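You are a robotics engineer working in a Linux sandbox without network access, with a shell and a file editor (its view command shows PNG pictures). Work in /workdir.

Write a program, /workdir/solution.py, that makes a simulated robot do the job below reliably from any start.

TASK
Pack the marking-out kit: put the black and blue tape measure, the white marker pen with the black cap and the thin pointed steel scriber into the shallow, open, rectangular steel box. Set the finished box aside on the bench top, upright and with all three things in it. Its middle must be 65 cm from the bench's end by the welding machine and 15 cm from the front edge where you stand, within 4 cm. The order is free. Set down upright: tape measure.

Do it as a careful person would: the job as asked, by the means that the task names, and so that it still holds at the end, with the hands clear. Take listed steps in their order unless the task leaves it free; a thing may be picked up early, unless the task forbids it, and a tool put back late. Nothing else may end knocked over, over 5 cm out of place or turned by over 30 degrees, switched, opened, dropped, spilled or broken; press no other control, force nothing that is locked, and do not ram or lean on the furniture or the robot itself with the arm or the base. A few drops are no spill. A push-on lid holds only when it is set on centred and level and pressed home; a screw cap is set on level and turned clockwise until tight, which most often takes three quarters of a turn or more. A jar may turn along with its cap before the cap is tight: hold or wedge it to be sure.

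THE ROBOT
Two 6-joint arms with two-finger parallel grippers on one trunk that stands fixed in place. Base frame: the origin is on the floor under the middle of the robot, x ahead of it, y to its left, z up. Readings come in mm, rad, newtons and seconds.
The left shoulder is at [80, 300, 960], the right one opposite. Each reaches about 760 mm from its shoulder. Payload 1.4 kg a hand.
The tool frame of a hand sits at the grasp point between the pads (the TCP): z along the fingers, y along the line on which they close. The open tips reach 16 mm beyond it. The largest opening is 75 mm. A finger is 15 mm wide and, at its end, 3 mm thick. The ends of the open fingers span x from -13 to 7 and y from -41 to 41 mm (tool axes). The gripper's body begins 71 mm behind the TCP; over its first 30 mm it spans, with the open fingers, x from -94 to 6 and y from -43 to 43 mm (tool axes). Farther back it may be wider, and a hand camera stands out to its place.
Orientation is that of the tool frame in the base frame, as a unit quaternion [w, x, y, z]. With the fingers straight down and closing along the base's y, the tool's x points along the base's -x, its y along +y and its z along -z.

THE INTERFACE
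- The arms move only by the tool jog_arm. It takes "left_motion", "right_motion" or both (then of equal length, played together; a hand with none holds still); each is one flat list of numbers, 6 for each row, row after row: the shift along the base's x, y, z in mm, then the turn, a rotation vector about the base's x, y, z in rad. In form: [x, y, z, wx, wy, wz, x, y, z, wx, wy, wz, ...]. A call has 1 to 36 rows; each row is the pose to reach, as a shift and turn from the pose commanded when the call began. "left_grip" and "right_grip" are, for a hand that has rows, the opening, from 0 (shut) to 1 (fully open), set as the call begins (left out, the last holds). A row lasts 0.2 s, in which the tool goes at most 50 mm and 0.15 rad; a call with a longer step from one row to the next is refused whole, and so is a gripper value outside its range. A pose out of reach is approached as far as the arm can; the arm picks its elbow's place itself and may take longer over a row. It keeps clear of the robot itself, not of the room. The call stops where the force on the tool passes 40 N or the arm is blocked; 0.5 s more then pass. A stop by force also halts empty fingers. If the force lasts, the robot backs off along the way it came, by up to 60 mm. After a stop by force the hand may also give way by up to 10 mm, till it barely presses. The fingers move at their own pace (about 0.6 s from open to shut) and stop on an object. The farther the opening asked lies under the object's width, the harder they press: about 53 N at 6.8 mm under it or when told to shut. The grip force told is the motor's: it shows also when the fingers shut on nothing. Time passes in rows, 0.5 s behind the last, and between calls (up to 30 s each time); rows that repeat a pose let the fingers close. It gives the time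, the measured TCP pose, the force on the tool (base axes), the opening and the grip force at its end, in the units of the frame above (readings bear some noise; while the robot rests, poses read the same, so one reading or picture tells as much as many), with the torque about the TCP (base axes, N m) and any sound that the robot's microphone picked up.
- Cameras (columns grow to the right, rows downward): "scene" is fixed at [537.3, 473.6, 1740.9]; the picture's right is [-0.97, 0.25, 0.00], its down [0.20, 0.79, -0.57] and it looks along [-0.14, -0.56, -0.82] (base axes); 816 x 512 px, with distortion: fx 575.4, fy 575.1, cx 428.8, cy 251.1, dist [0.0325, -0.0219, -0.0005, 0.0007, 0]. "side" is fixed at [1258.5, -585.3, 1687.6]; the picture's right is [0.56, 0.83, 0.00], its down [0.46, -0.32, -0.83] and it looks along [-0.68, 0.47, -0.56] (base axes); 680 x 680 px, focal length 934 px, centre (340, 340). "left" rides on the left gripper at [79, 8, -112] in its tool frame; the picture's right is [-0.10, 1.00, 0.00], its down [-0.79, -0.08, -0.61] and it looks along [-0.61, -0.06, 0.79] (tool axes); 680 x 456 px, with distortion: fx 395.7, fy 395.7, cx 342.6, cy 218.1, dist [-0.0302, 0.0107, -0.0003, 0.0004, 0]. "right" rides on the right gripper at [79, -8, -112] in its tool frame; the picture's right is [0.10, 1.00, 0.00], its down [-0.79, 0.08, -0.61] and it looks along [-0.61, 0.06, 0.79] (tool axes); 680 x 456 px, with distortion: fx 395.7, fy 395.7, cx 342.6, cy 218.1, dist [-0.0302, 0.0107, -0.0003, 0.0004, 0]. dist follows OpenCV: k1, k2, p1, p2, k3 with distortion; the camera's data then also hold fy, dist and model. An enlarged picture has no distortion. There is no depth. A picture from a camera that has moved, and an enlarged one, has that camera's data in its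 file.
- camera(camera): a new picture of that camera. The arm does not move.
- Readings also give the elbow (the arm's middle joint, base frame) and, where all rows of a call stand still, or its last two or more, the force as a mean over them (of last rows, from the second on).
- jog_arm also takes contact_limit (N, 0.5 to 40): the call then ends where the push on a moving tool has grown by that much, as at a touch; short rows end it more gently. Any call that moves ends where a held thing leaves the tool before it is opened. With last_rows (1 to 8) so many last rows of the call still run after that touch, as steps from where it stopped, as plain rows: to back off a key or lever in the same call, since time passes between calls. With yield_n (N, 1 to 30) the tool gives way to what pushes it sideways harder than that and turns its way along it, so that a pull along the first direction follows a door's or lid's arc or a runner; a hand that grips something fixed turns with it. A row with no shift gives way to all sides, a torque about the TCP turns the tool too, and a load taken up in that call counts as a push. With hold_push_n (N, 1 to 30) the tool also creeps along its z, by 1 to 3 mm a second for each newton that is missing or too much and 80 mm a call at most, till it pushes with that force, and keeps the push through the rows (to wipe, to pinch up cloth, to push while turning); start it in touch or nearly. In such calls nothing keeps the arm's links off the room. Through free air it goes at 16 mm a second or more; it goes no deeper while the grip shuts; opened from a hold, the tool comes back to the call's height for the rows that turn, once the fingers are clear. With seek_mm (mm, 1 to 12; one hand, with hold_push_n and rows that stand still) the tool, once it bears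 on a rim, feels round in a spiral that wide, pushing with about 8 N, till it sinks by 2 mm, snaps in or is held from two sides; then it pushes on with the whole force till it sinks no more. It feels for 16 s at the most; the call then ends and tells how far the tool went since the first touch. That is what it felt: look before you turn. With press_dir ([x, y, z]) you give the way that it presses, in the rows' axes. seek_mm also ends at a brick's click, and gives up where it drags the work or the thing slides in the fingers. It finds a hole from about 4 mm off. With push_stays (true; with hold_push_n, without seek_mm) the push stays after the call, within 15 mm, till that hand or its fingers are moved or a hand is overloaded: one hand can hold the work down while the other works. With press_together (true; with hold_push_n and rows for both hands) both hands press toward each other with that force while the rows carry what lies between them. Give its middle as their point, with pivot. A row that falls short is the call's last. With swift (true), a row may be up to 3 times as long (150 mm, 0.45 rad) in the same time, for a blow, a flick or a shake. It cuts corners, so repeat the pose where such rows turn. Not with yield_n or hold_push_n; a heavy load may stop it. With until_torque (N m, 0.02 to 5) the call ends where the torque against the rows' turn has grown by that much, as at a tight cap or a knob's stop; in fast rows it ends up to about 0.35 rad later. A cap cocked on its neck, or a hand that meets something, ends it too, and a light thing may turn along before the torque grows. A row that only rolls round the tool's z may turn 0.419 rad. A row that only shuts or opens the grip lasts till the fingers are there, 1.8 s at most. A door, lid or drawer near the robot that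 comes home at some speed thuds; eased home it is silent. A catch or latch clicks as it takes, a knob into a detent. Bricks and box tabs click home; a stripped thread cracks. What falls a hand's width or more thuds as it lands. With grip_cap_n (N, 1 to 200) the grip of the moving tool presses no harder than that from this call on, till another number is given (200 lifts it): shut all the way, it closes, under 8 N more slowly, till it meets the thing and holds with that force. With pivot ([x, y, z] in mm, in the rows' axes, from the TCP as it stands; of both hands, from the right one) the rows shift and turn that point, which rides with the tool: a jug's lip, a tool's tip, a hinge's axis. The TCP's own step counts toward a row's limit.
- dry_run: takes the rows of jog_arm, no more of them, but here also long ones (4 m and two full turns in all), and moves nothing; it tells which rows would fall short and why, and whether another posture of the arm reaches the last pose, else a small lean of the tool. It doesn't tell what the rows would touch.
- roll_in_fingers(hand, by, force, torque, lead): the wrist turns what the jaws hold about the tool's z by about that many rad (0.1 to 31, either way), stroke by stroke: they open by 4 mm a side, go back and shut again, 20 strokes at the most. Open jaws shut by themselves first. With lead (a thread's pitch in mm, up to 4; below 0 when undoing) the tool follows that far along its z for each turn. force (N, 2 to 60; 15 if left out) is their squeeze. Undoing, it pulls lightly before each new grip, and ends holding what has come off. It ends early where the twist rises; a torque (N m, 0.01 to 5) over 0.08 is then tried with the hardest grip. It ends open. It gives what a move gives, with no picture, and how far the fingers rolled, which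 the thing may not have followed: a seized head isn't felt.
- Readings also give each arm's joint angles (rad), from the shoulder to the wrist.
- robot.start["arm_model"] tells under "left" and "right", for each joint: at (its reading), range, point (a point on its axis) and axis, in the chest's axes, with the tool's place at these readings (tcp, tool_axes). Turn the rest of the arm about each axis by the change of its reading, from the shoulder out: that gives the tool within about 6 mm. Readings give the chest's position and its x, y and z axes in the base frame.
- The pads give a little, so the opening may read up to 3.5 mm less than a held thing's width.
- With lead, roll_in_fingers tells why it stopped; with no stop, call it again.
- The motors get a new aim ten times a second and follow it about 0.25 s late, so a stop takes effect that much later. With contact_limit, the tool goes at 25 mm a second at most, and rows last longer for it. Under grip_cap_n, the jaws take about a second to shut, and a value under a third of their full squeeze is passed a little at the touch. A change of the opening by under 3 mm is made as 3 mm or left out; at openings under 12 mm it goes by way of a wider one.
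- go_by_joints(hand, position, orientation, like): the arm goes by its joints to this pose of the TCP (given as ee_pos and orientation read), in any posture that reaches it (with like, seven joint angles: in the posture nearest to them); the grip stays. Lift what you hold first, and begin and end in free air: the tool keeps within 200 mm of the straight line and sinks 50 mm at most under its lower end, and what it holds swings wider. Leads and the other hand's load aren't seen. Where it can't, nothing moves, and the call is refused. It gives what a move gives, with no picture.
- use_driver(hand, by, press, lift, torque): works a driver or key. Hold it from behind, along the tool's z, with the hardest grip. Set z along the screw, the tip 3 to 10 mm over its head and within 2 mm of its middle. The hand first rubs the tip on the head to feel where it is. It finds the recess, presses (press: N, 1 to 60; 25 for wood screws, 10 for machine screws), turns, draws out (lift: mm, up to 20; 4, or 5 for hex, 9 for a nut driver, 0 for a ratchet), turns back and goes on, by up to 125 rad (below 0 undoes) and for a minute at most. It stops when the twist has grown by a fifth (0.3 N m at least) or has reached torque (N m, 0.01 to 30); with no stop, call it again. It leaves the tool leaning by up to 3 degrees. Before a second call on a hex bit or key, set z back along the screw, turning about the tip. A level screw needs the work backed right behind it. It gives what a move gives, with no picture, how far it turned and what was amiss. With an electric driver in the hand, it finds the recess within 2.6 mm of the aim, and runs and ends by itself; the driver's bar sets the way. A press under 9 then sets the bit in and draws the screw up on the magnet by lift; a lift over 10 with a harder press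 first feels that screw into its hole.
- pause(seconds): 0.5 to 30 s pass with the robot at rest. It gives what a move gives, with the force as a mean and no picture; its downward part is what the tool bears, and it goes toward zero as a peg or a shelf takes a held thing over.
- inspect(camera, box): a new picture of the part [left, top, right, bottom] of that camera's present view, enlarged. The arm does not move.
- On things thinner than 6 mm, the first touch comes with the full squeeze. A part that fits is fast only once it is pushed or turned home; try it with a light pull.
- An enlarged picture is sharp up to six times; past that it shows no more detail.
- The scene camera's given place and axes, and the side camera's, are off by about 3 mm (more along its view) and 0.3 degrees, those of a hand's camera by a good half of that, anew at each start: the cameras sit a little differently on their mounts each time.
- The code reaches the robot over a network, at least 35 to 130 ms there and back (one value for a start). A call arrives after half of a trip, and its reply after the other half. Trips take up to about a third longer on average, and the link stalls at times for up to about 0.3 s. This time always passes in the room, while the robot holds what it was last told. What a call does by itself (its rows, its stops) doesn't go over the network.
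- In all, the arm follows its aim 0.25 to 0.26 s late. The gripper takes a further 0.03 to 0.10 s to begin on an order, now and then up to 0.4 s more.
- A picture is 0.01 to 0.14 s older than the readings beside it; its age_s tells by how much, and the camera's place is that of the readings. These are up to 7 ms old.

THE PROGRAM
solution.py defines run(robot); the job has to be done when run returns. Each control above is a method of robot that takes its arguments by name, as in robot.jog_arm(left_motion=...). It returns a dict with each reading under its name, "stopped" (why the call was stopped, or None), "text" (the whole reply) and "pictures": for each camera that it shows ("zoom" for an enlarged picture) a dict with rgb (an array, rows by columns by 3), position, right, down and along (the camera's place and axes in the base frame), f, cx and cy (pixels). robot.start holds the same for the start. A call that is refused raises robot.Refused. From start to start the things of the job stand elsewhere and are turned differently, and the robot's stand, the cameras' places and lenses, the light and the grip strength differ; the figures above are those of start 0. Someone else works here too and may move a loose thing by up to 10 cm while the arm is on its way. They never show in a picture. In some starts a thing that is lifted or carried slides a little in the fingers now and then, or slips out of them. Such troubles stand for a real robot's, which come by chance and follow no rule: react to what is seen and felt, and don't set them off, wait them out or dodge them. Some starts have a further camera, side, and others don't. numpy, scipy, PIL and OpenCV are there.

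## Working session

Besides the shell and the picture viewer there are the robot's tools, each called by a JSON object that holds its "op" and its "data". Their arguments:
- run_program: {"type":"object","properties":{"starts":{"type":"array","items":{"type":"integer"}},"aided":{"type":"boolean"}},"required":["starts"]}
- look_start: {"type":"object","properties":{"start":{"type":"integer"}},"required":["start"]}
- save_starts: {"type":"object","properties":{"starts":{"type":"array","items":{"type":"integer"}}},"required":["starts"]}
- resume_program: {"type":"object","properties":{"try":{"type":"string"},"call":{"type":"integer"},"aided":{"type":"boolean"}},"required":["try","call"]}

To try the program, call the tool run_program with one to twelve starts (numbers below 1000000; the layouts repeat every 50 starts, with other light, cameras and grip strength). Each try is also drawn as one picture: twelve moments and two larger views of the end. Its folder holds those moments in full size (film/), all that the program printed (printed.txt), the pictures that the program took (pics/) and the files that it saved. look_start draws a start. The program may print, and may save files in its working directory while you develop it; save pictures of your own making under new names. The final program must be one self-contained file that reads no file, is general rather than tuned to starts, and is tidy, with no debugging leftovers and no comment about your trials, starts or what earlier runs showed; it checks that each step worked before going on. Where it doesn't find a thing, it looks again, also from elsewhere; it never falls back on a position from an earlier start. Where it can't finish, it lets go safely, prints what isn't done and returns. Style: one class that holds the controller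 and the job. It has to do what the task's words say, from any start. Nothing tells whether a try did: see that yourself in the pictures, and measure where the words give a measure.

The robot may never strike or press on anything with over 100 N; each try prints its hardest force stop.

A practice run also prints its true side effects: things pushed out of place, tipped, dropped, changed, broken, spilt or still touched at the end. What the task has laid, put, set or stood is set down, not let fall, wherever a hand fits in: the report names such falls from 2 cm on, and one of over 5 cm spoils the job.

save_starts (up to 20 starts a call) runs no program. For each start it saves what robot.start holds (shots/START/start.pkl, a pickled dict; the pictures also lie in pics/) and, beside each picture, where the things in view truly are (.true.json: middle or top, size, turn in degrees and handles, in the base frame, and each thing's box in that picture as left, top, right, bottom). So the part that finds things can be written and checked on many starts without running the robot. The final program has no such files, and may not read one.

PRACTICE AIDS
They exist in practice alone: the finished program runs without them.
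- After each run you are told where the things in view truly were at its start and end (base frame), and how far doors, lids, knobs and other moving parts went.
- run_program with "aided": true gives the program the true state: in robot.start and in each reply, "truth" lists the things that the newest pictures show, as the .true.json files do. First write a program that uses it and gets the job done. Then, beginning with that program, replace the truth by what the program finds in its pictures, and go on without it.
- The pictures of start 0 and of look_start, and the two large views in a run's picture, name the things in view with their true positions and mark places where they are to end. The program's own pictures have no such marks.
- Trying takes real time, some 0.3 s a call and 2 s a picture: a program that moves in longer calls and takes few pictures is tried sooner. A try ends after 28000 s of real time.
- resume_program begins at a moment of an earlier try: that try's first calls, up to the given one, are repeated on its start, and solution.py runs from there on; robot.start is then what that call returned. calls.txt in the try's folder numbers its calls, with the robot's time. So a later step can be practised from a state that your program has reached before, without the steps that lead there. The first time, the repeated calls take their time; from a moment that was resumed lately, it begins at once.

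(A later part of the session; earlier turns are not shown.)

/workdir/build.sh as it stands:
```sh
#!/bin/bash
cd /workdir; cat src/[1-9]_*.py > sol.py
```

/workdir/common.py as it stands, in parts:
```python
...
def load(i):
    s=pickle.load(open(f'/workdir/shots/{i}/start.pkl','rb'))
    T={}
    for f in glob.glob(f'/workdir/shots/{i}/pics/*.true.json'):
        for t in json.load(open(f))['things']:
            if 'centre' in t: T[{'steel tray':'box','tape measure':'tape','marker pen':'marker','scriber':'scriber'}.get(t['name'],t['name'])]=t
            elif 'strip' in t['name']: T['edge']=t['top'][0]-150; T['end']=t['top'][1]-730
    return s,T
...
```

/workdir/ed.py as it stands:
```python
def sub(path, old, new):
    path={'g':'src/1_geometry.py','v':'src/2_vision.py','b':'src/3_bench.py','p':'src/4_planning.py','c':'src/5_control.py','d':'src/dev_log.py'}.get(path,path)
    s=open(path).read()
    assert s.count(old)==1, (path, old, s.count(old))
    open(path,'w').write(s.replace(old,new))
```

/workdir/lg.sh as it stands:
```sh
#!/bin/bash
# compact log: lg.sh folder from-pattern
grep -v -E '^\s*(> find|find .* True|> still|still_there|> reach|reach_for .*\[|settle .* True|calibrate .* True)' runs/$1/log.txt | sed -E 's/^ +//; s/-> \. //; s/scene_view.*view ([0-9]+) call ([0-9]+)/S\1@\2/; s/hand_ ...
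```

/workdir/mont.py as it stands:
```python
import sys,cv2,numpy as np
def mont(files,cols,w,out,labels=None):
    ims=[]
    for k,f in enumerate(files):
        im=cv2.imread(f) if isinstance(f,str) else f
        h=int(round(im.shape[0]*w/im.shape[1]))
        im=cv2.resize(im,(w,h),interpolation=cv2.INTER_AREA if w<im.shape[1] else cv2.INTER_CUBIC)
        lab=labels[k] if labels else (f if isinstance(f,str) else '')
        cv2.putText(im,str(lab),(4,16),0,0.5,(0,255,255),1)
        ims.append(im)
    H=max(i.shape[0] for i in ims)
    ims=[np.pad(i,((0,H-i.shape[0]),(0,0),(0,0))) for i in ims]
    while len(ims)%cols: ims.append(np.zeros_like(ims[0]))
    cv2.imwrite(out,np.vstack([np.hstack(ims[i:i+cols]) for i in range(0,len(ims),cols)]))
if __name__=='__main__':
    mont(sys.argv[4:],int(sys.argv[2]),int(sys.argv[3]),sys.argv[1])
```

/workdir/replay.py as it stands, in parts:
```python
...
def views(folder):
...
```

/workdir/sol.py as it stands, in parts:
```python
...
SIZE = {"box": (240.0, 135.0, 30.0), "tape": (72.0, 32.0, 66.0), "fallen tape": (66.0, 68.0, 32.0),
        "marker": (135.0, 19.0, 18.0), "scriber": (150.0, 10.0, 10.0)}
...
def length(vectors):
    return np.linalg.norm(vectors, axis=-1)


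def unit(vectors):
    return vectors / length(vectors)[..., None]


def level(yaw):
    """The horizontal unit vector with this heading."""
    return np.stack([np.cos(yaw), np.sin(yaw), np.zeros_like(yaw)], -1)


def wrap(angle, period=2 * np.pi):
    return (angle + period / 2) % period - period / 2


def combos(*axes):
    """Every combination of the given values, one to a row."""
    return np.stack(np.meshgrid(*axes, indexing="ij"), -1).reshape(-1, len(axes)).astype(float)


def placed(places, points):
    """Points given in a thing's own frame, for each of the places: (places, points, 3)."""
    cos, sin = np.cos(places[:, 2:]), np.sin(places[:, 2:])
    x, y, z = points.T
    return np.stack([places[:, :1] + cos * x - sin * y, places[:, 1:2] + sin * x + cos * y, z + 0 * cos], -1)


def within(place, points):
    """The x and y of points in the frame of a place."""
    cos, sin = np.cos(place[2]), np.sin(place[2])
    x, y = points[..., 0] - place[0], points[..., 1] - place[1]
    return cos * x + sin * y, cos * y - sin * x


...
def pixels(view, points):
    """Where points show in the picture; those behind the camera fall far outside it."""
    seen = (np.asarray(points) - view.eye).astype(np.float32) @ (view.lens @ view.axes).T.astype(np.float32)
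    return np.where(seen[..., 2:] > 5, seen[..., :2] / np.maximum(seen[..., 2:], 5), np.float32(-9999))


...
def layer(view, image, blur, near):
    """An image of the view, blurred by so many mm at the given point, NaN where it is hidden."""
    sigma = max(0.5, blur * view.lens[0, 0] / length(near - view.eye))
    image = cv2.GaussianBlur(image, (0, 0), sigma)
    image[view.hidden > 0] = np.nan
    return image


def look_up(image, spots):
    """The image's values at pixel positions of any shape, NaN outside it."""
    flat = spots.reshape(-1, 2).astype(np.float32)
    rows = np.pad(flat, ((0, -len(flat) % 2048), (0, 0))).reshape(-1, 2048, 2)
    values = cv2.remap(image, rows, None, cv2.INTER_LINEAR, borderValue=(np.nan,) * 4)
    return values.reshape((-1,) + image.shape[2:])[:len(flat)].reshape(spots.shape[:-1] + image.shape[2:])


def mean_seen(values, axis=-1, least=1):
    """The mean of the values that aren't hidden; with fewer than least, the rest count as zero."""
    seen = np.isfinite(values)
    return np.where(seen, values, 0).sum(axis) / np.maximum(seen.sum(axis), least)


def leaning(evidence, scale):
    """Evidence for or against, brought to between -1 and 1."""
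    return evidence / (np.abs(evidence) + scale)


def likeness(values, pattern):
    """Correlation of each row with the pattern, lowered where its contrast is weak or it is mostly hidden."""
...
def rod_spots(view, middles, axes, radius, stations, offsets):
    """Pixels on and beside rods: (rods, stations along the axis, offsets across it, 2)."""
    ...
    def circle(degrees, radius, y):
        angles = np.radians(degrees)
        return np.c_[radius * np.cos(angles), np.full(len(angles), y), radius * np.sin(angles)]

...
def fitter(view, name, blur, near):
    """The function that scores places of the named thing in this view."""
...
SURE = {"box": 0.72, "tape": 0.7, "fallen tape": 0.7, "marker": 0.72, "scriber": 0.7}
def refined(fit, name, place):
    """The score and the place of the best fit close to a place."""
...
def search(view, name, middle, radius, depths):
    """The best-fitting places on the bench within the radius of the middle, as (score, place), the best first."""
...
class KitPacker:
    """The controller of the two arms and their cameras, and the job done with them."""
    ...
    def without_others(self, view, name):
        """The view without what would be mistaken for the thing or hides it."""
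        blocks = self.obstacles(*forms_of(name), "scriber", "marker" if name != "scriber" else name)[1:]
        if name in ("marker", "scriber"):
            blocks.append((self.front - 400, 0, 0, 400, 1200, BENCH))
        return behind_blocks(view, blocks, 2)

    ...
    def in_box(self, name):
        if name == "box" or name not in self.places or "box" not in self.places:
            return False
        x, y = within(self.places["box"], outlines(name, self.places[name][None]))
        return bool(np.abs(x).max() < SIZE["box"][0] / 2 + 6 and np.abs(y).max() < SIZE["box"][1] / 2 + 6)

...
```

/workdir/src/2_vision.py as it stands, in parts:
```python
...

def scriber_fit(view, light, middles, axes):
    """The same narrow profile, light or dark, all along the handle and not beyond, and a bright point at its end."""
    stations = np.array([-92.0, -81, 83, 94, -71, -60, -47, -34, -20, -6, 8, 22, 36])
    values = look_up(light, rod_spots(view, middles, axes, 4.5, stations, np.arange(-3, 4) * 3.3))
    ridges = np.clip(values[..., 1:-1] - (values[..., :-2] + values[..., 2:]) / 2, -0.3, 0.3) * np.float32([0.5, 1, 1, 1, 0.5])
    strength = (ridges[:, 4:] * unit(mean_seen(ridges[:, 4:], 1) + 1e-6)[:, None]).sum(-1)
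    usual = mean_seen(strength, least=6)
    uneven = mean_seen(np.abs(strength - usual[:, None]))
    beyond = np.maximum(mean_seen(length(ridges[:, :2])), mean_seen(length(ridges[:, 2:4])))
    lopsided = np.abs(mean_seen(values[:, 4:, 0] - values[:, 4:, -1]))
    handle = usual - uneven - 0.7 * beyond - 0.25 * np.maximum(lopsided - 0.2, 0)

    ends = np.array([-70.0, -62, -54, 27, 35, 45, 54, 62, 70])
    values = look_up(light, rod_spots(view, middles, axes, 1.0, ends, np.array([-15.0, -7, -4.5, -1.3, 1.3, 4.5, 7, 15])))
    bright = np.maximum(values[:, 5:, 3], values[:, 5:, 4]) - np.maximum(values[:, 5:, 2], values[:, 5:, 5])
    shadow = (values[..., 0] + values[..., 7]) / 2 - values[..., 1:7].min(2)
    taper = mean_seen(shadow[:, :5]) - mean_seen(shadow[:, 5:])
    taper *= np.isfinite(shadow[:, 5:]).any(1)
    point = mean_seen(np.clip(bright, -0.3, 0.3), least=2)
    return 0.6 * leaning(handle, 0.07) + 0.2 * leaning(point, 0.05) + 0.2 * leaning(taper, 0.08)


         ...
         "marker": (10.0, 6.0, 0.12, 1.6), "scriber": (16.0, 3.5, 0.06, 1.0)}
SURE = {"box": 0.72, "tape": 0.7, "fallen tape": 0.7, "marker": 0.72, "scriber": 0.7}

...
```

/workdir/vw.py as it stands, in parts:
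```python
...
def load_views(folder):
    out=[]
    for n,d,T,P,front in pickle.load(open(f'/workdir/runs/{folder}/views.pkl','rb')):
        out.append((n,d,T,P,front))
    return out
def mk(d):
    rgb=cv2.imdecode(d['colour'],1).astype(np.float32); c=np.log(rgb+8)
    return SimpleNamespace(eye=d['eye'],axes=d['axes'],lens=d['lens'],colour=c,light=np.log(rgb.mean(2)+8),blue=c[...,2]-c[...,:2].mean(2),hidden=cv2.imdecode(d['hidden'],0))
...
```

```bash
cd /workdir; ./lg.sh 017_start161 'survey ->' 500; cat vw.py; cat ev.py
```

```text
survey -> True front 459.00 goal [609.0, -206.0] true [610.0, -200.0]|S11@22|c box r130 0.88 0.85 0.78 [525.3, -57.7, 1.8] err [-2.0, 2.0, 0.0] z915|S12@23|c tape r620 0.88 0.53 0.49 rival 0.43 [600.7, -275.0, 0.5] err [-4.0, 1.0, 0.0] z933|S13@24|c tape r40 0.78 0.55 0.50 rival 0.43 [601.2, -274.8, 0.5] err [-4.0, 1.0, 2.0] z933|S14@25|c marker r620 0.83 0.44 0.41 [690.0, 130.9, 1.6] err [1.0, -1.0, -1.0] z909|S15@26|c marker r40 0.80 0.65 0.48 [689.9, 132.9, 1.6] err [1.0, 1.0, -1.0] z909|S16@
> pack scriber call 28|S18@29|c box r130 0.86 0.78 0.76 [528.8, -57.0, 1.8] err [2.0, 3.0, -0.0] z915|S19@30|c scriber r130 0.85 0.75 0.49 [524.8, 224.9, 5.4] err [3.0, -0.0, -1.0] z905|S20@31|c marker r130 0.81 0.52 0.47 [690.0, 130.9, 1.6] err [1.0, -1.0, -1.0] z909|S21@32|c tape r130 0.80 0.54 0.49 rival 0.45 [600.7, -275.1, 0.5] err [-4.0, 1.0, 2.0] z933
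plan scriber 903.00 [524.8, 224.9, 5.4] cost 2.0 left pick 0.5 tilt 35 ahead -10 open 42 put [544.2, -22.8, 5.2]
> carry scriber . call 32|Hl22@34|Hl23@36|refined scriber 0.71 [-12.7, 14.4, 1.4]|grip left 42.00 -> True F [2.2, -0.4, 1.2] open 41.9 call 37|touch [4.43, -1.12, 5.5] F [2.3, 0.8, 7.4]|grip left 0.00 -> True F [2.0, -0.7, 4.2] open 7.4 call 44|calibrate left -> False [0.4, -4.8, 5.5, -4.9, 0.2, -0.8]|Hl24@48|refined box 0.40 [4.3, -13.8, 0.0]|S25@49|refined box 0.88 [-2.81, -1.24, 0.0]|touch [-1.3, -0.5, 17.1] F [3.2, -2.5, 5.9]|set_down -> True |grip left 21.00 -> True F [3.3, -2.3, 6.3] open 
> pack marker call 64|S28@66|c box r130 0.88 0.86 0.78 [524.9, -57.7, 1.8] err [-1.0, 2.0, 0.0] z915|S29@67|c marker r130 0.80 0.51 0.47 [689.9, 132.9, 1.6] err [1.0, 1.0, -1.0] z909|S30@68|c tape r130 0.78 0.54 0.49 rival 0.45 [600.7, -275.1, 0.5] err [-4.0, 1.0, 2.0] z933
plan marker 903.00 [689.9, 132.9, 1.6] cost 5.7 left pick 4.4 tilt 50 ahead -10 open 64 put [496.2, -33.6, 2.1]
> carry marker . call 68|Hl31@70|calibrate left -> False [0.7, -4.4, 6.1, -3.8, 0.1, -0.3]|Hl32@72|refined marker 0.66 [-7.6, 15.4, 4.8]|grip left 64.00 -> True F [-0.5, 0.7, 1.2] open 64.0 call 73|touch [-0.28, -1.83, 5.53] F [2.2, 1.0, 5.1]|grip left 0.00 -> True F [2.7, -0.2, 3.5] open 15.4 call 87|calibrate left -> False [0.7, -4.4, 6.1, -3.8, 0.1, -0.3]|Hl33@91|refined box 0.33 [-11.1, 5.4, 1.2]|S34@92|refined box 0.90 [0.14, -0.58, 0.0]|touch [3.75, -3.63, 5.46] F [0.2, -0.5, 3.5]|set_down
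> pack tape call 103|S37@105|c box r130 0.86 0.80 0.76 [528.4, -56.9, 1.8] err [2.0, 3.0, -0.0] z915|S38@106|c tape r130 0.78 0.55 0.49 rival 0.46 [601.2, -274.8, 0.5] err [-4.0, 1.0, 2.0] z933
plan tape 903.00 [601.2, -274.8, 0.5] cost 2.4 right pick 0.5 tilt 35 ahead 0 open 75 put [545.9, -134.9, 6.8]
> carry tape . call 106|Hr39@108|Hr40@110|refined tape 0.84 [-6.63, -3.48, -5.84]|grip right 75.00 -> True F [4.7, -1.1, 0.3] open 74.9 call 111|settle right -> False miss [-1.71, -0.63, -6.87]|grip right 75.00 -> True F [4.2, -0.2, 0.3] open 74.9 call 124|carry tape -> None |S41@127|c box r130 0.86 0.80 0.76 [528.4, -56.9, 1.8] err [2.0, 3.0, 0.0] z915|S42@128|c tape r130 0.79 0.54 0.49 rival 0.46 [599.4, -275.8, 0.5] err [-6.0, 0.0, 2.0] z933
plan tape 903.00 [599.4, -275.8, 0.5] cost 2.4 right pick 0.4 tilt 28 ahead 0 open 75 put [553.8, -133.1, 6.8]
> carry tape . call 128|Hr43@130|Hr44@132|refined tape 0.75 [-4.92, -3.56, -6.82]|grip right 75.00 -> True F [-4.4, -0.1, -1.8] open 74.9 call 133|grip right 0.00 -> True F [-7.3, -0.3, -0.4] open 32.0 call 142|Hr45@146|refined box 0.80 [-4.12, 1.51, -0.8]|touch [-0.6, -0.14, -0.9] F [7.1, 1.8, 4.6]|set_down -> True |grip right 43.00 -> True F [0.9, -0.1, 0.1] open 42.9 call 152|carry tape -> None |S46@155|c box r130 0.87 0.74 0.62 [528.4, -56.9, 1.8] err [2.0, 3.0, 0.0] z915|Hr47@157|c tape r70
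> set_aside call 157|S48@159|c box r130 0.87 0.82 0.77 [528.4, -56.9, 1.8] err [2.0, 3.0, 0.0] z915
> shift_box [609.0, -206.0] call 159|Hr49@161|calibrate right -> False [0.7, -0.3, -0.2, 0.4, 0.5, -0.1]|Hr50@163|refined box 0.82 [-6.7, -0.33, 0.4]|grip right 32.00 -> True F [-3.9, -1.3, -1.7] open 31.7 call 164|grip right 0.00 -> True F [-3.8, -1.7, -0.1] open 2.9 call 172|grip right 32.00 -> True F [-4.6, 0.2, -1.7] open 31.7 call 176|shift_box [609.0, -206.0] -> True |S51@180|c box r130 0.87 0.72 0.72 [612.8, -205.9, 1.3] err [3.0, 1.0, -0.0] z915|set_aside -> True 
> pack scriber call 180|S52@181|c box r130 0.88 0.73 0.72 [612.8, -205.9, 1.3] err [3.0, 1.0, -0.0] z915|Hr53@183|c scriber r70 0.75 0.75 0.63 [632.4, -153.4, 1.6] err [2.0, 22.0, 3.0] z908
plan scriber 903.00 [632.4, -153.4, 1.6] cost 11.3 right pick 8.4 tilt 41 ahead -10 open 42 put [650.4, -186.3, 7.3]
> carry scriber . call 183|Hr54@185|calibrate right -> False [-0.7, -0.9, 0.8, -0.8, 1.3, -3.6]|Hr55@187|refined scriber 0.43 [6.04, -3.17, -1.03]|S56@188|refined scriber 0.83 [-0.3, 8.0, -2.8]|grip right 42.00 -> True F [5.5, 0.1, 0.9] open 41.6 call 189|touch [8.7, 1.1, 7.3] F [6.1, 1.1, 6.3]|grip right 0.00 -> True F [4.1, 0.1, 5.1] open 8.0 call 194|calibrate right -> False [-0.7, -0.9, 0.8, -0.8, 1.3, -3.6]|Hr57@198|refined box 0.79 [8.3, -3.8, 3.2]|S58@199|refined box 0.85 [-0.18, -0.57, 0
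> pack marker call 212|S61@214|c box r130 0.88 0.71 0.68 [613.3, -206.1, 1.3] err [3.0, 1.0, -0.0] z915|Hr62@216|c marker r70 0.65 0.49 0.32 [559.7, -174.9, 1.2] err [-6.0, 1.0, 1.0] z913|S63@218|c marker r130 0.62 0.59 0.54 [564.8, -176.9, 1.1] err [-1.0, -1.0, -5.0] z913|calibrate right -> False [-0.5, -1.5, 2.2, -0.3, 1.0, -2.2]|Hr64@220|c marker r160 0.66 0.47 0.43 [559.2, -175.8, 1.2] err [-7.0, 0.0, 1.0] z913|Hr65@222|c marker r160 0.75 0.56 0.55 [566.9, -181.7, 1.3] err [1.0, -6.0, 2.0] z
> pack tape call 222|S66@224|c box r130 0.88 0.71 0.66 [613.3, -206.1, 1.3] err [3.0, 1.0, -0.0] z915|Hr67@226|c tape r70 0.68 0.65 0.64 rival 0.53 [627.5, -249.4, 0.1] err [28.0, 37.0, 6.0] z937|pack tape -> True 
> set_aside call 226|S68@228|c box r130 0.87 0.71 0.70 [613.3, -206.1, 1.3] err [3.0, 1.0, -0.0] z915|set_aside -> True 
> pack scriber call 228|S69@229|c box r130 0.88 0.71 0.69 [613.3, -206.1, 1.3] err [3.0, 1.0, -0.0] z915|calibrate right -> False [-0.2, -2.1, 3.4, -1.5, 0.3, -1.3]|Hr70@231|c scriber r70 0.81 0.79 0.61 [627.7, -209.6, 4.1] err [-4.0, -4.0, -0.0] z908|pack scriber -> True 
> pack marker call 231|S71@233|c box r130 0.88 0.69 0.69 [613.3, -206.1, 1.3] err [3.0, 1.0, -0.0] z915|Hr72@235|c marker r70 0.57 0.54 0.43 [561.3, -176.3, 1.2] err [-5.0, -0.0, 0.0] z913|S73@237|c marker r130 0.63 0.61 0.55 [565.7, -175.2, 1.2] err [-0.0, 1.0, -3.0] z913|pack marker -> True 
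> pack tape call 237|S74@238|c box r130 0.88 0.69 0.68 [613.3, -206.1, 1.3] err [3.0, 1.0, -0.0] z915|Hr75@240|c tape r70 0.70 0.70 0.58 rival 0.52 [598.3, -284.5, -0.1] err [-2.0, 1.0, -1.0] z937|pack tape -> True 
> set_aside call 240|S76@242|c box r130 0.88 0.69 0.69 [613.3, -206.1, 1.3] err [3.0, 1.0, -0.0] z915|set_aside -> True 
END {'scriber': True, 'marker': True, 'tape': True, 'box': np.True_} calls 242|

import pickle,sys,numpy as np,cv2
from sol import *
from mont import mont
def load_views(folder):
    out=[]
    for n,d,T,P,front in pickle.load(open(f'/workdir/runs/{folder}/views.pkl','rb')):
        out.append((n,d,T,P,front))
    return out
def mk(d):
    rgb=cv2.imdecode(d['colour'],1).astype(np.float32); c=np.log(rgb+8)
    return SimpleNamespace(eye=d['eye'],axes=d['axes'],lens=d['lens'],colour=c,light=np.log(rgb.mean(2)+8),blue=c[...,2]-c[...,:2].mean(2),hidden=cv2.imdecode(d['hidden'],0))
def draw(e,what='P'):
    n,d,T,P,front=e; v=mk(d); im=cv2.imdecode(d['colour'],1)[:,:,::-1].copy()
    for name,p in (P if what=='P' else T).items():
        if name in SIZE:
            u=pixels(v,placed(p[None,:3],np.array([(-1,-1,0),(1,-1,0),(1,1,0),(-1,1,0)])*np.array(SIZE[name])/2+[0,0,930 if name=='box' else 903]))[0]
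            if abs(u).max()<3000: cv2.polylines(im,[u.astype(np.int32)],True,(0,0,255) if what=='P' else (0,255,0),1)
    return im
if __name__=='__main__':
    ims=[];labs=[];C={}
    for a in sys.argv[3:]:
        f,ks=a.split(':'); V=load_views(f)
        for k in ks.split(','): ims.append(draw(V[int(k)])); labs.append(f[9:]+':'+k)
    mont(ims,int(sys.argv[1]),int(sys.argv[2]),'v/a.png',labs)
from vw import *
import glob,os
from multiprocessing import Pool
cv2.setNumThreads(1)
def one(a):
    f,name=a; out=[]
    for k,(n,d,T,P,front) in enumerate(load_views(f)):
        if k<5 or name not in T or front is None: continue
        v=mk(d); t=T[name]; j=KitPacker.__new__(KitPacker); j.front=front; j.places=dict(P)
        lying=name=='tape' and t[3]<925
        g=placed(t[None,:3],combos(np.linspace(-.5,.5,7)*SIZE[name][0],np.linspace(-.5,.5,3)*SIZE[name][1],[900+SIZE[name][2]*.6]))
        if name in P and length(P[name][:2]-t[:2])>40 or name not in P and k>18: continue
        w=j.without_others(v,name)
        vis=np.isfinite(look_up(layer(w,w.light,1,g[0,0]),pixels(w,g))).mean()
        if vis<0.6: continue
        steep=unit(v.eye-g[0,0])[2]
        if name=='tape':
            A,B=('fallen tape','tape') if lying else ('tape','fallen tape')
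            r=search(w,A,t[:2],45,(0,999)); other=search(w,B,t[:2],45,(0,999))[0][0]
        else:
            r=search(w,name,t[:2],70,(0,999)); other=max([x[0] for x in r if length(x[1][:2]-t[:2])>35 or abs(wrap(x[1][2]-t[2],np.pi))>0.3],default=0)
        e=r[0][1]-t[:3]
        out.append((f,k,n[0],lying,j.in_box(name),round(vis,2),round(steep,2),round(r[0][0],2),round(other,2),int(length(e[:2])),int(np.degrees(wrap(e[2],np.pi)))))
    return out
if __name__=='__main__':
    name=sys.argv[1]; F=[os.path.basename(os.path.dirname(p)) for pat in sys.argv[3:] for p in glob.glob(f'runs/{pat}/views.pkl')]
    with Pool(2) as p: R=sum(p.map(one,[(f,name) for f in F]),[])
    for key in sorted({r[2:5] for r in R}):
        S=np.array([r[7:] for r in R if r[2:5]==key],float)
        print(key,len(S),'true',np.percentile(S[:,0],[0,10,50]).round(2),'other',np.percentile(S[:,1],[50,90,100]).round(2),'margin',np.percentile(S[:,0]-S[:,1],[0,10]).round(2),'yaw',np.percentile(abs(S[:,3]),[50,90,100]).round())
    for r in sorted(R,key=lambda r:min(r[7]-SURE[name],r[7]-r[8]))[:int(sys.argv[2])]: print(*r)
```

```bash
cd /workdir; python3 vw.py 3 600 017_start183:30,32,33,79,80,81
```

```text
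(no output)
```

View /workdir/v/a.png

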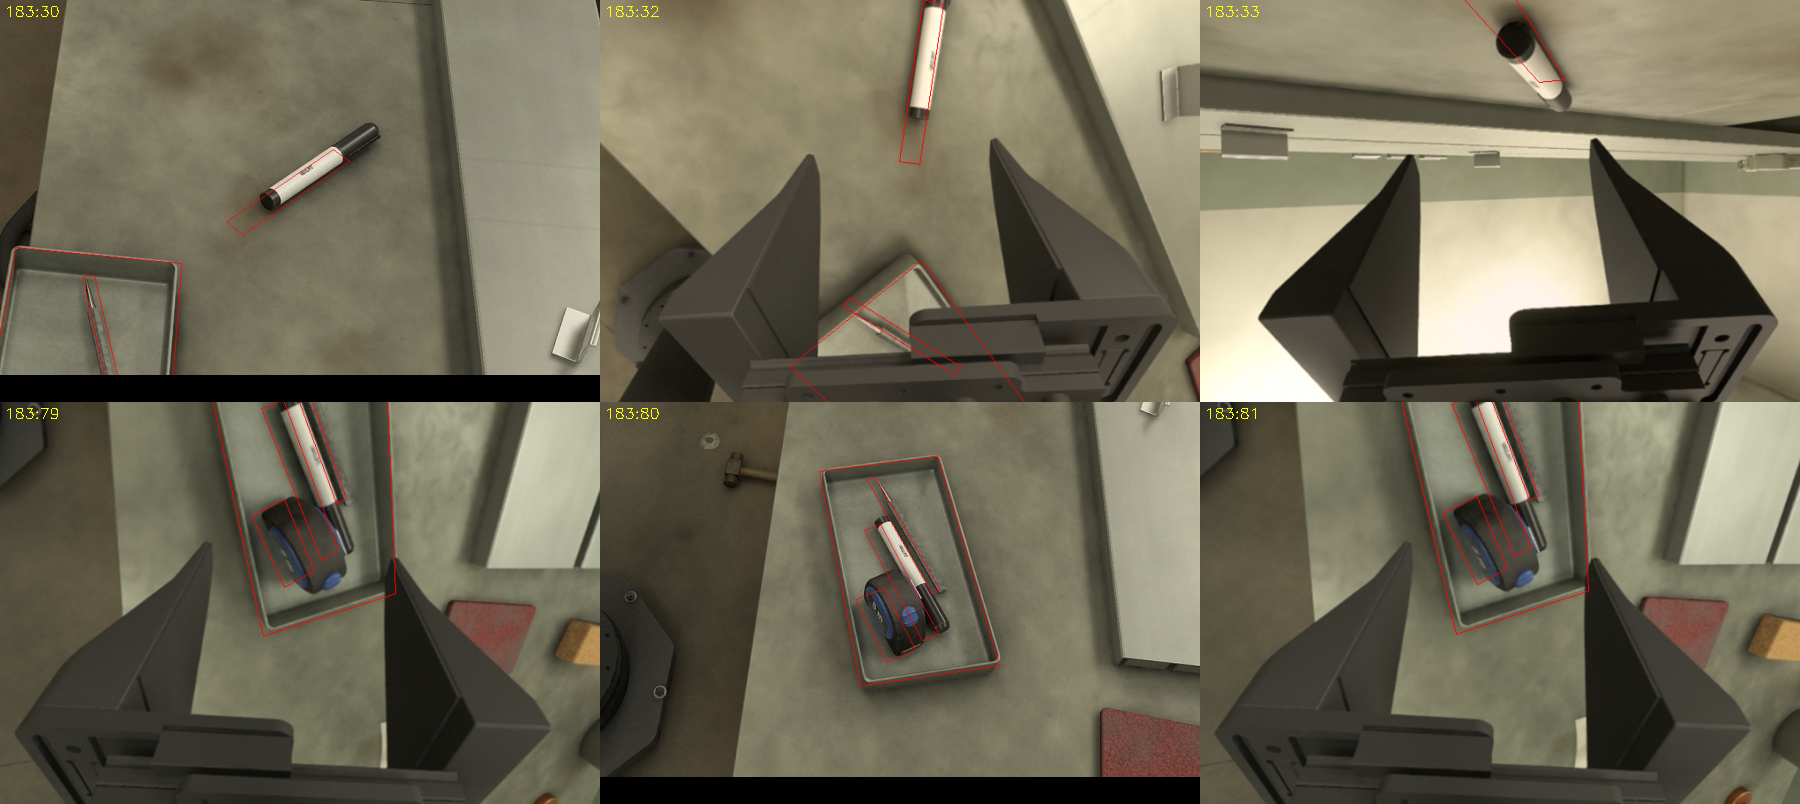

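```bash
cd /workdir; cat > t1.py <<'E'
from vw import *
V=load_views('017_start183')
for k in (15,21,30,32):
    n,d,T,P,front=V[k]; v=mk(d); t=T['marker'][:3]
    j=KitPacker.__new__(KitPacker); j.front=front; j.places=dict(P); w=j.without_others(v,'marker')
    fit=fitter(w,'marker',0.8,t)
    print(k,t.round(1),[ (round(s,2),(p-t).round(1).tolist()) for s,p in (refined(fit,'marker',t),refined(fit,'marker',t+[0,0,np.pi]))], [(round(s,2),(p-t).round(1).tolist()) for s,p in search(w,'marker',t,100,(0,999))[:3]])
n,d,T,P,front=V[30]; v=mk(d); t=T['marker'][:3]
s,p=refined(fitter(v,'marker',0.8,t),'marker',t+[0,0,np.pi]); s2,p2=refined(fitter(v,'marker',0.8,t),'marker',t)
if s2>s: p=p2
stations = np.array([-75.0, -64, -54, -42, -26, -10, 4, 15, 25, 35, 48, 62, 75]); offsets = np.array([-14.0, -11, -7, -3, 3, 7, 11, 14])
light=layer(v,v.light,0.8,np.r_[t[:2],900])
print(look_up(light,rod_spots(v,np.r_[p[:2],910.5][None],level(p[2:]),9.0,stations,offsets))[0].round(1))
E
python3 t1.py
```

```text
15 [705.  318.    0.8] [(0.63, [4.8, -4.5, -0.1]), (0.29, [-15.9, -15.7, 3.2])] [(0.74, [-22.6, -24.1, 3.2]), (0.73, [-22.8, -23.6, 3.2]), (0.64, [5.1, -4.4, -0.1])]
21 [705.  318.    0.8] [(0.71, [2.9, -1.4, -0.0]), (0.35, [-14.1, -16.4, 3.2])] [(0.73, [-20.7, -23.0, 3.1]), (0.7, [2.9, -1.2, -0.0]), (0.7, [-23.7, -21.7, 3.3])]
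30 [705.  318.    0.8] [(0.7, [2.9, -1.4, -0.0]), (0.35, [-14.3, -17.5, 3.2])] [(0.72, [-21.4, -23.8, 3.2]), (0.7, [-23.7, -21.7, 3.3]), (0.63, [4.7, -3.9, -0.1])]
32 [705.  318.    0.8] [(0.65, [5.6, 5.8, -0.0]), (0.21, [-7.5, -2.4, 3.0])] [(0.65, [6.4, 6.3, -0.0]), (0.54, [-20.7, -20.4, 3.1]), (0.38, [74.0, -10.4, 4.8])]
[[4.6 4.5 4.2 4.  4.3 4.5 4.6 4.6]
 [4.4 4.1 3.4 3.5 3.6 3.9 4.5 4.6]
 [4.3 3.9 4.6 5.  5.2 5.2 4.5 4.6]
 [4.4 4.1 4.9 5.3 5.4 5.3 4.6 4.7]
 [4.4 4.1 4.4 5.3 5.4 5.4 4.7 4.7]
 [4.3 4.2 4.  5.2 5.4 5.1 4.7 4.7]
 [4.4 4.2 3.8 5.2 5.4 5.4 5.  4.7]
 [4.4 4.2 3.7 5.1 5.4 5.4 5.1 4.6]
 [4.4 4.2 3.7 3.6 4.5 4.5 4.8 4.6]
 [4.3 4.2 3.8 3.8 4.3 4.3 4.  4.6]
 [4.4 4.3 3.9 3.7 4.2 4.5 4.  4.5]
 [4.5 4.4 4.3 3.7 4.  4.8 4.  4.3]
 [4.7 4.6 4.6 4.7 4.7 4.7 4.4 4.7]]
```

```bash
cd /workdir; ls runs | sed 's/_start.*//' | sort | uniq -c | tr '\n' ' '; ls runs/*/views.pkl | wc -l; cat > ev2.py <<'E'
from vw import *
import sol,glob,os,importlib
from multiprocessing import Pool
cv2.setNumThreads(1)
def collect(a):
    f,name=a; out=[]; last=None
    for k,(n,d,T,P,front) in enumerate(load_views(f)):
        if k<5 or name not in T or front is None: continue
        t=T[name]
        if name in P and length(P[name][:2]-t[:2])>60 or name not in P and k>18: continue
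        if t[3]>{'marker':915,'scriber':910}[name] or t[3]<900: continue
        key=(n,tuple(np.round(d['eye']/15)),round(d['lens'][0,0],-2),tuple(np.round(t[:2]/5)),len(P))
        if key in [o[-1] for o in out]: continue
        v=mk(d); j=KitPacker.__new__(KitPacker); j.front=front; j.places=dict(P)
        g=placed(t[None,:3],combos(np.linspace(-.5,.5,7)*SIZE[name][0],[0],[905]))
        w=j.without_others(v,name)
        vis=np.isfinite(look_up(layer(w,w.light,1,g[0,0]),pixels(w,g))).mean()
        steep=unit(v.eye-g[0,0])[2]
        if vis<0.7 or steep<0.6: continue
        out.append((f,k,n[0],d,t,dict(P),front,round(vis,2),key))
    return out
def one(a):
    name,(f,k,n,d,t,P,front,vis,_)=a
    j=KitPacker.__new__(KitPacker); j.front=front; j.places=dict(P); w=j.without_others(mk(d),name)
    r=sol.search(w,name,t[:2],90,(front,front+350))
    def ok(p):
        a,c=within(t,p); return abs(a)<18 and abs(c)<13 and abs(wrap(p[2]-t[2],np.pi))<0.15
    def near(p):
        a,c=within(t,p); return abs(a)<50 and abs(c)<16 and abs(wrap(p[2]-t[2],np.pi))<0.25
    good=[x for x in r if ok(x[1])]
    return (f,k,n,j.in_box(name),vis,round(good[0][0] if good else 0,2),round(max([s for s,p in r if near(p) and not ok(p)],default=0),2),round(max([s for s,p in r if not near(p)],default=0),2))
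if __name__=='__main__':
    name=sys.argv[1]; path=f'/tmp/set_{name}.pkl'
    if not os.path.exists(path):
        F=[os.path.basename(os.path.dirname(p)) for p in sorted(glob.glob('runs/01[4-9]*/views.pkl')+glob.glob('runs/0[2-9]*/views.pkl'))]
        with Pool(2) as p: pickle.dump(sum(p.map(collect,[(f,name) for f in F]),[]),open(path,'wb'))
    D=pickle.load(open(path,'rb'))
    if len(sys.argv)>3: exec(open(sys.argv[3]).read(),vars(sol))
    with Pool(2) as p: R=p.map(one,[(name,x) for x in D],8)
    for key in sorted({r[2:4] for r in R}):
        S=np.array([r[5:] for r in R if r[2:4]==key],float)
        print(key,len(S),'true',np.percentile(S[:,0],[0,3,10,50]).round(2),'shifted wins',(S[:,1]>S[:,0]).sum(),'margin',np.percentile(S[:,0]-S[:,1],[3,10,50]).round(2),'false',np.percentile(S[:,2],[50,90,97,100]).round(2),'below sure',(S[:,0]<sol.SURE[name]).sum())
    for r in sorted([r for r in R if not r[3]],key=lambda r:min(r[5]-sol.SURE[name],r[5]-r[6],r[5]-r[7]))[:int(sys.argv[2])]: print(*r)
E
time python3 ev2.py marker 12; time python3 ev2.py scriber 12
```

```text
      1 002       1 005       1 006       1 007       3 008       6 009       1 010       6 011       1 012       8 013       1 014       1 015       8 016      12 017 34
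('h', False) 70 true [0.   0.   0.   0.82] shifted wins 10 margin [-0.78 -0.35  0.24] false [0.49 0.64 0.69 0.77] below sure 13
('h', True) 104 true [0.   0.48 0.66 0.9 ] shifted wins 6 margin [-0.09  0.05  0.24] false [0.56 0.68 0.76 0.8 ] below sure 14
('s', False) 152 true [0.   0.31 0.7  0.81] shifted wins 12 margin [-0.27  0.06  0.29] false [0.45 0.58 0.64 0.81] below sure 22
('s', True) 77 true [0.   0.   0.63 0.84] shifted wins 5 margin [-0.39  0.    0.23] false [0.6  0.73 0.77 0.81] below sure 12
017_start170 27 h False 0.71 0 0.84 0.6
017_start189 22 h False 0.71 0 0.83 0.41
016_start110 17 s False 0.86 0 0.47 0.81
017_start183 23 h False 0.86 0 0.78 0.54
017_start189 18 s False 0.71 0 0.78 0.37
016_start110 18 s False 1.0 0 0.77 0.54
017_start189 11 s False 0.71 0 0.77 0.41
017_start175 68 h False 1.0 0 0.75 0.6
017_start183 20 s False 0.86 0 0.73 0.54
016_start104 7 h False 0.71 0 0.69 0.68
017_start175 56 h False 1.0 0 0.72 0.67
017_start175 69 h False 1.0 0 0 0.58
('h', False) 48 true [0.   0.   0.48 0.83] shifted wins 7 margin [-0.71 -0.12  0.18] false [0.36 0.65 0.74 0.78] below sure 7
('h', True) 119 true [0.   0.   0.44 0.77] shifted wins 29 margin [-0.74 -0.17  0.17] false [0.47 0.62 0.68 0.75] below sure 36
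('s', False) 128 true [0.68 0.72 0.77 0.83] shifted wins 3 margin [0.   0.04 0.22] false [0.34 0.63 0.71 0.78] below sure 2
('s', True) 92 true [0.   0.   0.54 0.82] shifted wins 15 margin [-0.34 -0.12  0.15] false [0.5  0.65 0.69 0.77] below sure 26
017_start156 23 h False 0.86 0 0.84 0.26
016_start111 22 h False 0.86 0 0.72 0.59
016_start104 22 h False 1.0 0 0.69 0.2
017_start161 23 h False 1.0 0.46 0.72 0.47
017_start175 6 h False 0.71 0.48 0.7 0.69
017_start189 5 h False 0.71 0.48 0.55 0.62
017_start161 56 s False 0.86 0.74 0.83 0.35
017_start152 15 s False 0.86 0.68 0.74 0.65
016_start122 22 h False 0.86 0.74 0.48 0.78
017_start166 6 h False 0.71 0.66 0.69 0.34
016_start104 15 s False 0.86 0.69 0.7 0.53
016_start121 15 s False 1.0 0.79 0.79 0.56
real	1m0.968s
user	1m56.934s
sys	0m1.309s

real	2m15.324s
user	4m24.002s
sys	0m0.840s
```

```bash
cd /workdir; cat > vt.py <<'E'
from vw import *
import sol
name=sys.argv[1]; ims=[];labs=[]
for a in sys.argv[2:]:
    f,ks=a.split(':'); V=load_views(f)
    for k in ks.split(','):
        n,d,T,P,front=V[int(k)]; v=mk(d); t=T[name]; j=KitPacker.__new__(KitPacker); j.front=front; j.places=dict(P); w=j.without_others(v,name)
        r=search(w,name,t[:2],90,(front,front+350)); im=cv2.imdecode(d['colour'],1)[:,:,::-1].copy()
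        im[w.hidden>0]=(im[w.hidden>0]*[1,0.6,0.6]).astype(np.uint8)
        c=pixels(v,np.r_[t[:2],905]); R=max(40,int(110*v.lens[0,0]/length(v.eye-np.r_[t[:2],900]))); S=440/(2*R)
        M=np.array([[S,0,220-S*c[0]],[0,S,220-S*c[1]]]); im=cv2.warpAffine(im,M,(440,440),flags=cv2.INTER_CUBIC)
        for p,col in ((t,(0,255,0)),(r[0][1],(0,0,255))):
            u=pixels(v,placed(p[None,:3],np.array([(-1,0,0),(1,0,0)])*np.array(SIZE[name])/2+[0,0,900+SIZE[name][2]/2]))[0]@M[:,:2].T+M[:,2]
            cv2.circle(im,tuple(u[0].astype(int).tolist()),3,col,1); cv2.circle(im,tuple(u[1].astype(int).tolist()),6,col,1)
        ims.append(im); labs.append('%s:%s %.2f'%(f[9:],k,r[0][0]))
mont(ims,4,440,'v/a.png',labs)
E
python3 vt.py marker 017_start170:27 017_start189:22,18,11 016_start110:17,18 017_start183:23 016_start104:7
```

```text
(no output)
```

View /workdir/v/a.png

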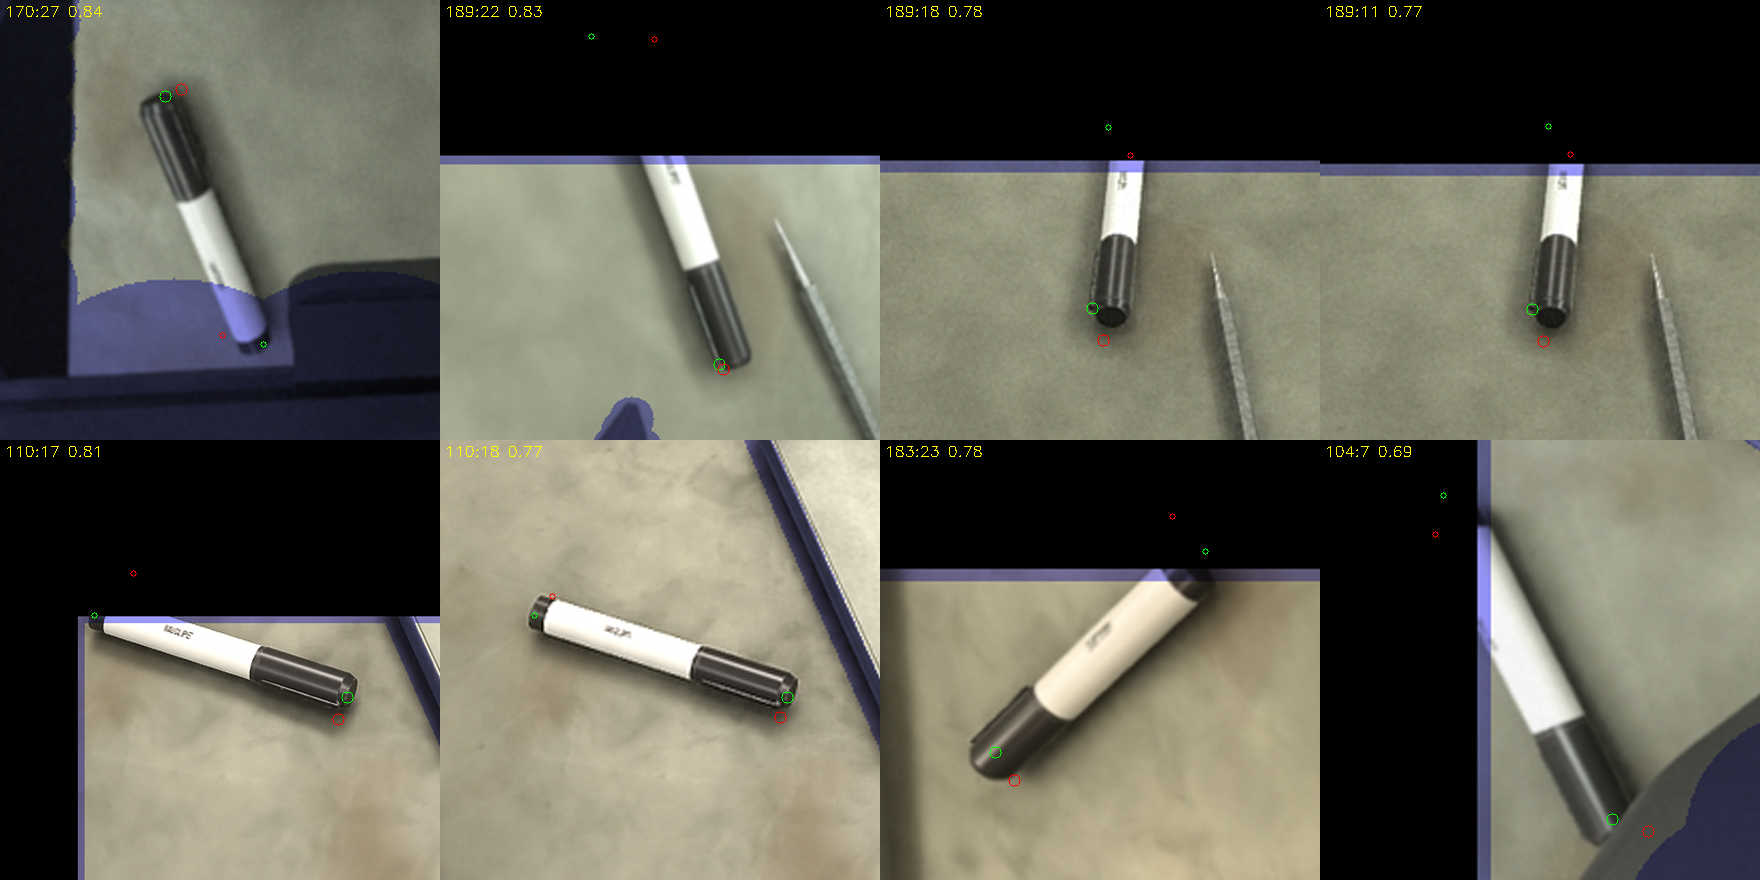

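```bash
cd /workdir; cat > ev3.py <<'E'
from vw import *
import sol,os
from multiprocessing import Pool
cv2.setNumThreads(1)
def one(a):
    name,(f,k,n,d,t,P,front,vis,_)=a
    j=KitPacker.__new__(KitPacker); j.front=front; j.places=dict(P); w=j.without_others(mk(d),name)
    r=sol.search(w,name,t[:2],75,(front,front+350))
    def near(p):
        a,c=within(t,p); return abs(a)<50 and abs(c)<22 and abs(wrap(p[2]-t[2],np.pi))<0.35
    good=[x for x in r if near(x[1])] or [(0,t+99)]
    s,p=good[0]; a,c=within(t,p)
    return (f,k,n,j.in_box(name),vis,round(s,2),round(max([s for s,p in r if not near(p)],default=0),2),int(a),int(c),round(np.degrees(wrap(p[2]-t[2],np.pi)),1),int(abs(wrap(p[2]-t[2]))>1.5))
if __name__=='__main__':
    name=sys.argv[1]; D=[x for x in pickle.load(open(f'/tmp/set_{name}.pkl','rb')) if '175' not in x[0]]
    D=D[::int(os.environ.get('EVERY',1))]
    if len(sys.argv)>3: exec(open(sys.argv[3]).read(),vars(sol))
    with Pool(2) as p: R=p.map(one,[(name,x) for x in D],8)
    for key in sorted({r[2:4] for r in R}):
        S=np.array([r[5:] for r in R if r[2:4]==key],float)
        print(key,len(S),'true',np.percentile(S[:,0],[0,3,10,50]).round(2),'false',np.percentile(S[:,1],[50,90,97,100]).round(2),'margin',np.percentile(S[:,0]-S[:,1],[0,3,10]).round(2),'along',np.percentile(abs(S[:,2]),[50,90,97]).round(),'across',np.percentile(abs(S[:,3]),[50,90]).round(),'yaw',np.percentile(abs(S[:,4]),[50,90,97]).round(1),'flip',int(S[:,5].sum()))
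    for r in sorted([r for r in R if not r[3]],key=lambda r:min(r[5]-sol.SURE[name],r[5]-r[6],0.15-abs(r[9])/40))[:int(sys.argv[2])]: print(*r)
E
cat > m1.py <<'E'
def marker_fit(view, light, middles, axes):
    stations = np.array([-75.0, -64, -54, -42, -26, -10, 4, 15, 25, 35, 48, 62, 75])
    offsets = np.array([-14.0, -11, -7, -3, 3, 7, 11, 14])
    shade = np.where((stations < -59) | (stations > 20), -0.9, 0.6) * (np.abs(stations) < 68)
    pattern = shade[:, None] * (np.abs(offsets) < 9)
    values = look_up(light, rod_spots(view, middles, axes, 9.0, stations, offsets))
    body, sides = values[..., 2:6], values[..., [0, 1, 6, 7]]
    barrel = mean_seen(leaning(body[:, 2:8, 1:3].min(2) - sides[:, 2:8].max(2), 0.06), least=3)
    cap = mean_seen(leaning(sides[:, 8:12, [0, 3]].min(2) - body[:, 8:12].min(2), 0.15), least=2)
    steps = mean_seen(mean_seen(leaning(body[:, [2, 7]] - body[:, [1, 8]], 0.2)), least=1)
    return 0.4 * likeness(values.reshape(len(values), -1), pattern.ravel()) + 0.35 * np.minimum(barrel, cap) + 0.35 * steps
E
python3 ev3.py marker 6; python3 ev3.py marker 8 m1.py
```

```text
('h', False) 57 true [0.55 0.68 0.74 0.83] false [0.46 0.56 0.6  0.68] margin [0.01 0.13 0.22] along [ 4. 10. 35.] across [3. 7.] yaw [ 1.   8.5 10.8] flip 3
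('h', True) 101 true [0.48 0.58 0.71 0.9 ] false [0.49 0.64 0.75 0.78] margin [-0.06 -0.02  0.14] along [ 2.  8. 16.] across [3. 7.] yaw [0.5 2.6 8.5] flip 2
('s', False) 143 true [0.59 0.69 0.73 0.82] false [0.35 0.49 0.53 0.55] margin [0.11 0.17 0.3 ] along [ 1.  8. 30.] across [2. 8.] yaw [0.9 3.3 4. ] flip 8
('s', True) 76 true [0.   0.58 0.66 0.84] false [0.56 0.7  0.76 0.78] margin [-0.76 -0.13  0.09] along [ 2.  7. 39.] across [3. 8.] yaw [ 0.9  4.4 18. ] flip 4
016_start110 17 s False 0.86 0.81 0.41 3 8 -17.7 0
017_start170 27 h False 0.71 0.84 0.47 3 5 -13.4 0
017_start182 7 h False 0.86 0.55 0.34 -5 5 -1.2 0
017_start183 23 h False 0.86 0.78 0.54 2 -1 12.4 0
016_start3 17 s False 0.71 0.59 0.48 1 1 -0.4 0
016_start110 18 s False 1.0 0.77 0.33 2 0 -10.2 0
('h', False) 57 true [0.51 0.6  0.71 0.89] false [0.39 0.46 0.52 0.64] margin [0.11 0.17 0.28] along [ 3. 10. 33.] across [3. 7.] yaw [0.7 2.3 4.7] flip 3
('h', True) 101 true [0.42 0.6  0.74 0.95] false [0.4  0.48 0.54 0.74] margin [-0.1   0.19  0.28] along [ 3.  8. 36.] across [2. 8.] yaw [0.6 2.3 3.6] flip 6
('s', False) 143 true [0.61 0.77 0.86 0.9 ] false [0.34 0.42 0.44 0.47] margin [0.25 0.4  0.45] along [2. 5. 7.] across [3. 9.] yaw [1.  1.2 2. ] flip 0
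('s', True) 76 true [0.6  0.61 0.72 0.92] false [0.46 0.55 0.66 0.7 ] margin [0.08 0.13 0.22] along [ 2.  8. 10.] across [3. 6.] yaw [0.5 2.2 3.6] flip 2
017_start182 7 h False 0.86 0.51 0.4 -5 5 -1.2 0
017_start170 27 h False 0.71 0.77 0.51 1 6 -13.4 0
016_start110 17 s False 0.86 0.66 0.39 1 3 -12.9 0
017_start170 22 h False 0.71 0.6 0.31 0 6 0.3 0
017_start7 6 h False 0.71 0.6 0.45 -8 0 -1.0 0
016_start3 17 s False 0.71 0.61 0.36 1 1 0.3 0
016_start7 6 h False 0.71 0.62 0.42 -5 0 -0.3 0
016_start104 7 h False 0.71 0.65 0.41 9 -2 4.5 0
```

```bash
cd /workdir; cat > e.py <<'E'
from ed import sub
import re
s=open('src/2_vision.py').read()
a=s.index('def marker_fit'); b=s.index('def scriber_fit')
new=open('m1.py').read().replace('axes):\n','axes):\n    """A black plug, a white barrel and a glossy black cap, with sharp steps between them and the same ground all round."""\n',1)
open('src/2_vision.py','w').write(s[:a]+new+'\n\n'+s[b:])
sub('v','"marker": 0.72','"marker": 0.7')
E
python3 e.py; ./build.sh; python3 ev3.py scriber 12; python3 vt.py scriber 017_start166:6,17,19,39,25 017_start156:23 017_start152:15 016_start104:15
```

```text
('h', False) 45 true [0.55 0.69 0.73 0.83] false [0.3  0.6  0.66 0.78] margin [-0.08 -0.    0.2 ] along [ 6. 19. 30.] across [4. 7.] yaw [0.5 1.6 2.7] flip 9
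('h', True) 103 true [0.2  0.44 0.59 0.77] false [0.44 0.61 0.67 0.71] margin [-0.1   0.03  0.09] along [ 8. 25. 35.] across [3. 6.] yaw [0.7 2.7 4.9] flip 24
('s', False) 123 true [0.7  0.72 0.77 0.83] false [0.27 0.63 0.71 0.78] margin [0.05 0.12 0.21] along [ 3. 14. 16.] across [4. 6.] yaw [0.5 0.9 1.3] flip 23
('s', True) 87 true [0.   0.55 0.64 0.82] false [0.45 0.64 0.67 0.77] margin [-0.28 -0.    0.08] along [ 6. 23. 42.] across [ 4. 10.] yaw [0.6 1.4 3.6] flip 21
017_start189 5 h False 0.71 0.55 0.63 32 -2 2.6 0
016_start122 22 h False 0.86 0.74 0.78 -2 7 -1.2 0
016_start104 22 h False 1.0 0.69 0.2 -23 7 0.4 0
017_start166 6 h False 0.71 0.69 0.34 33 -1 -0.6 1
016_start104 15 s False 0.86 0.7 0.31 -38 2 -0.8 1
016_start104 14 s False 1.0 0.71 0.18 9 3 1.5 0
016_start104 12 s False 1.0 0.72 0.17 9 4 1.1 0
016_start104 16 s False 1.0 0.72 0.25 9 4 1.1 0
016_start111 22 h False 0.86 0.72 0.59 -27 4 1.8 0
016_start121 12 s False 1.0 0.72 0.43 -6 -4 -0.2 1
016_start121 14 s False 1.0 0.72 0.46 -6 -4 -0.2 1
016_start121 16 s False 1.0 0.72 0.32 -6 -4 -0.2 1
```

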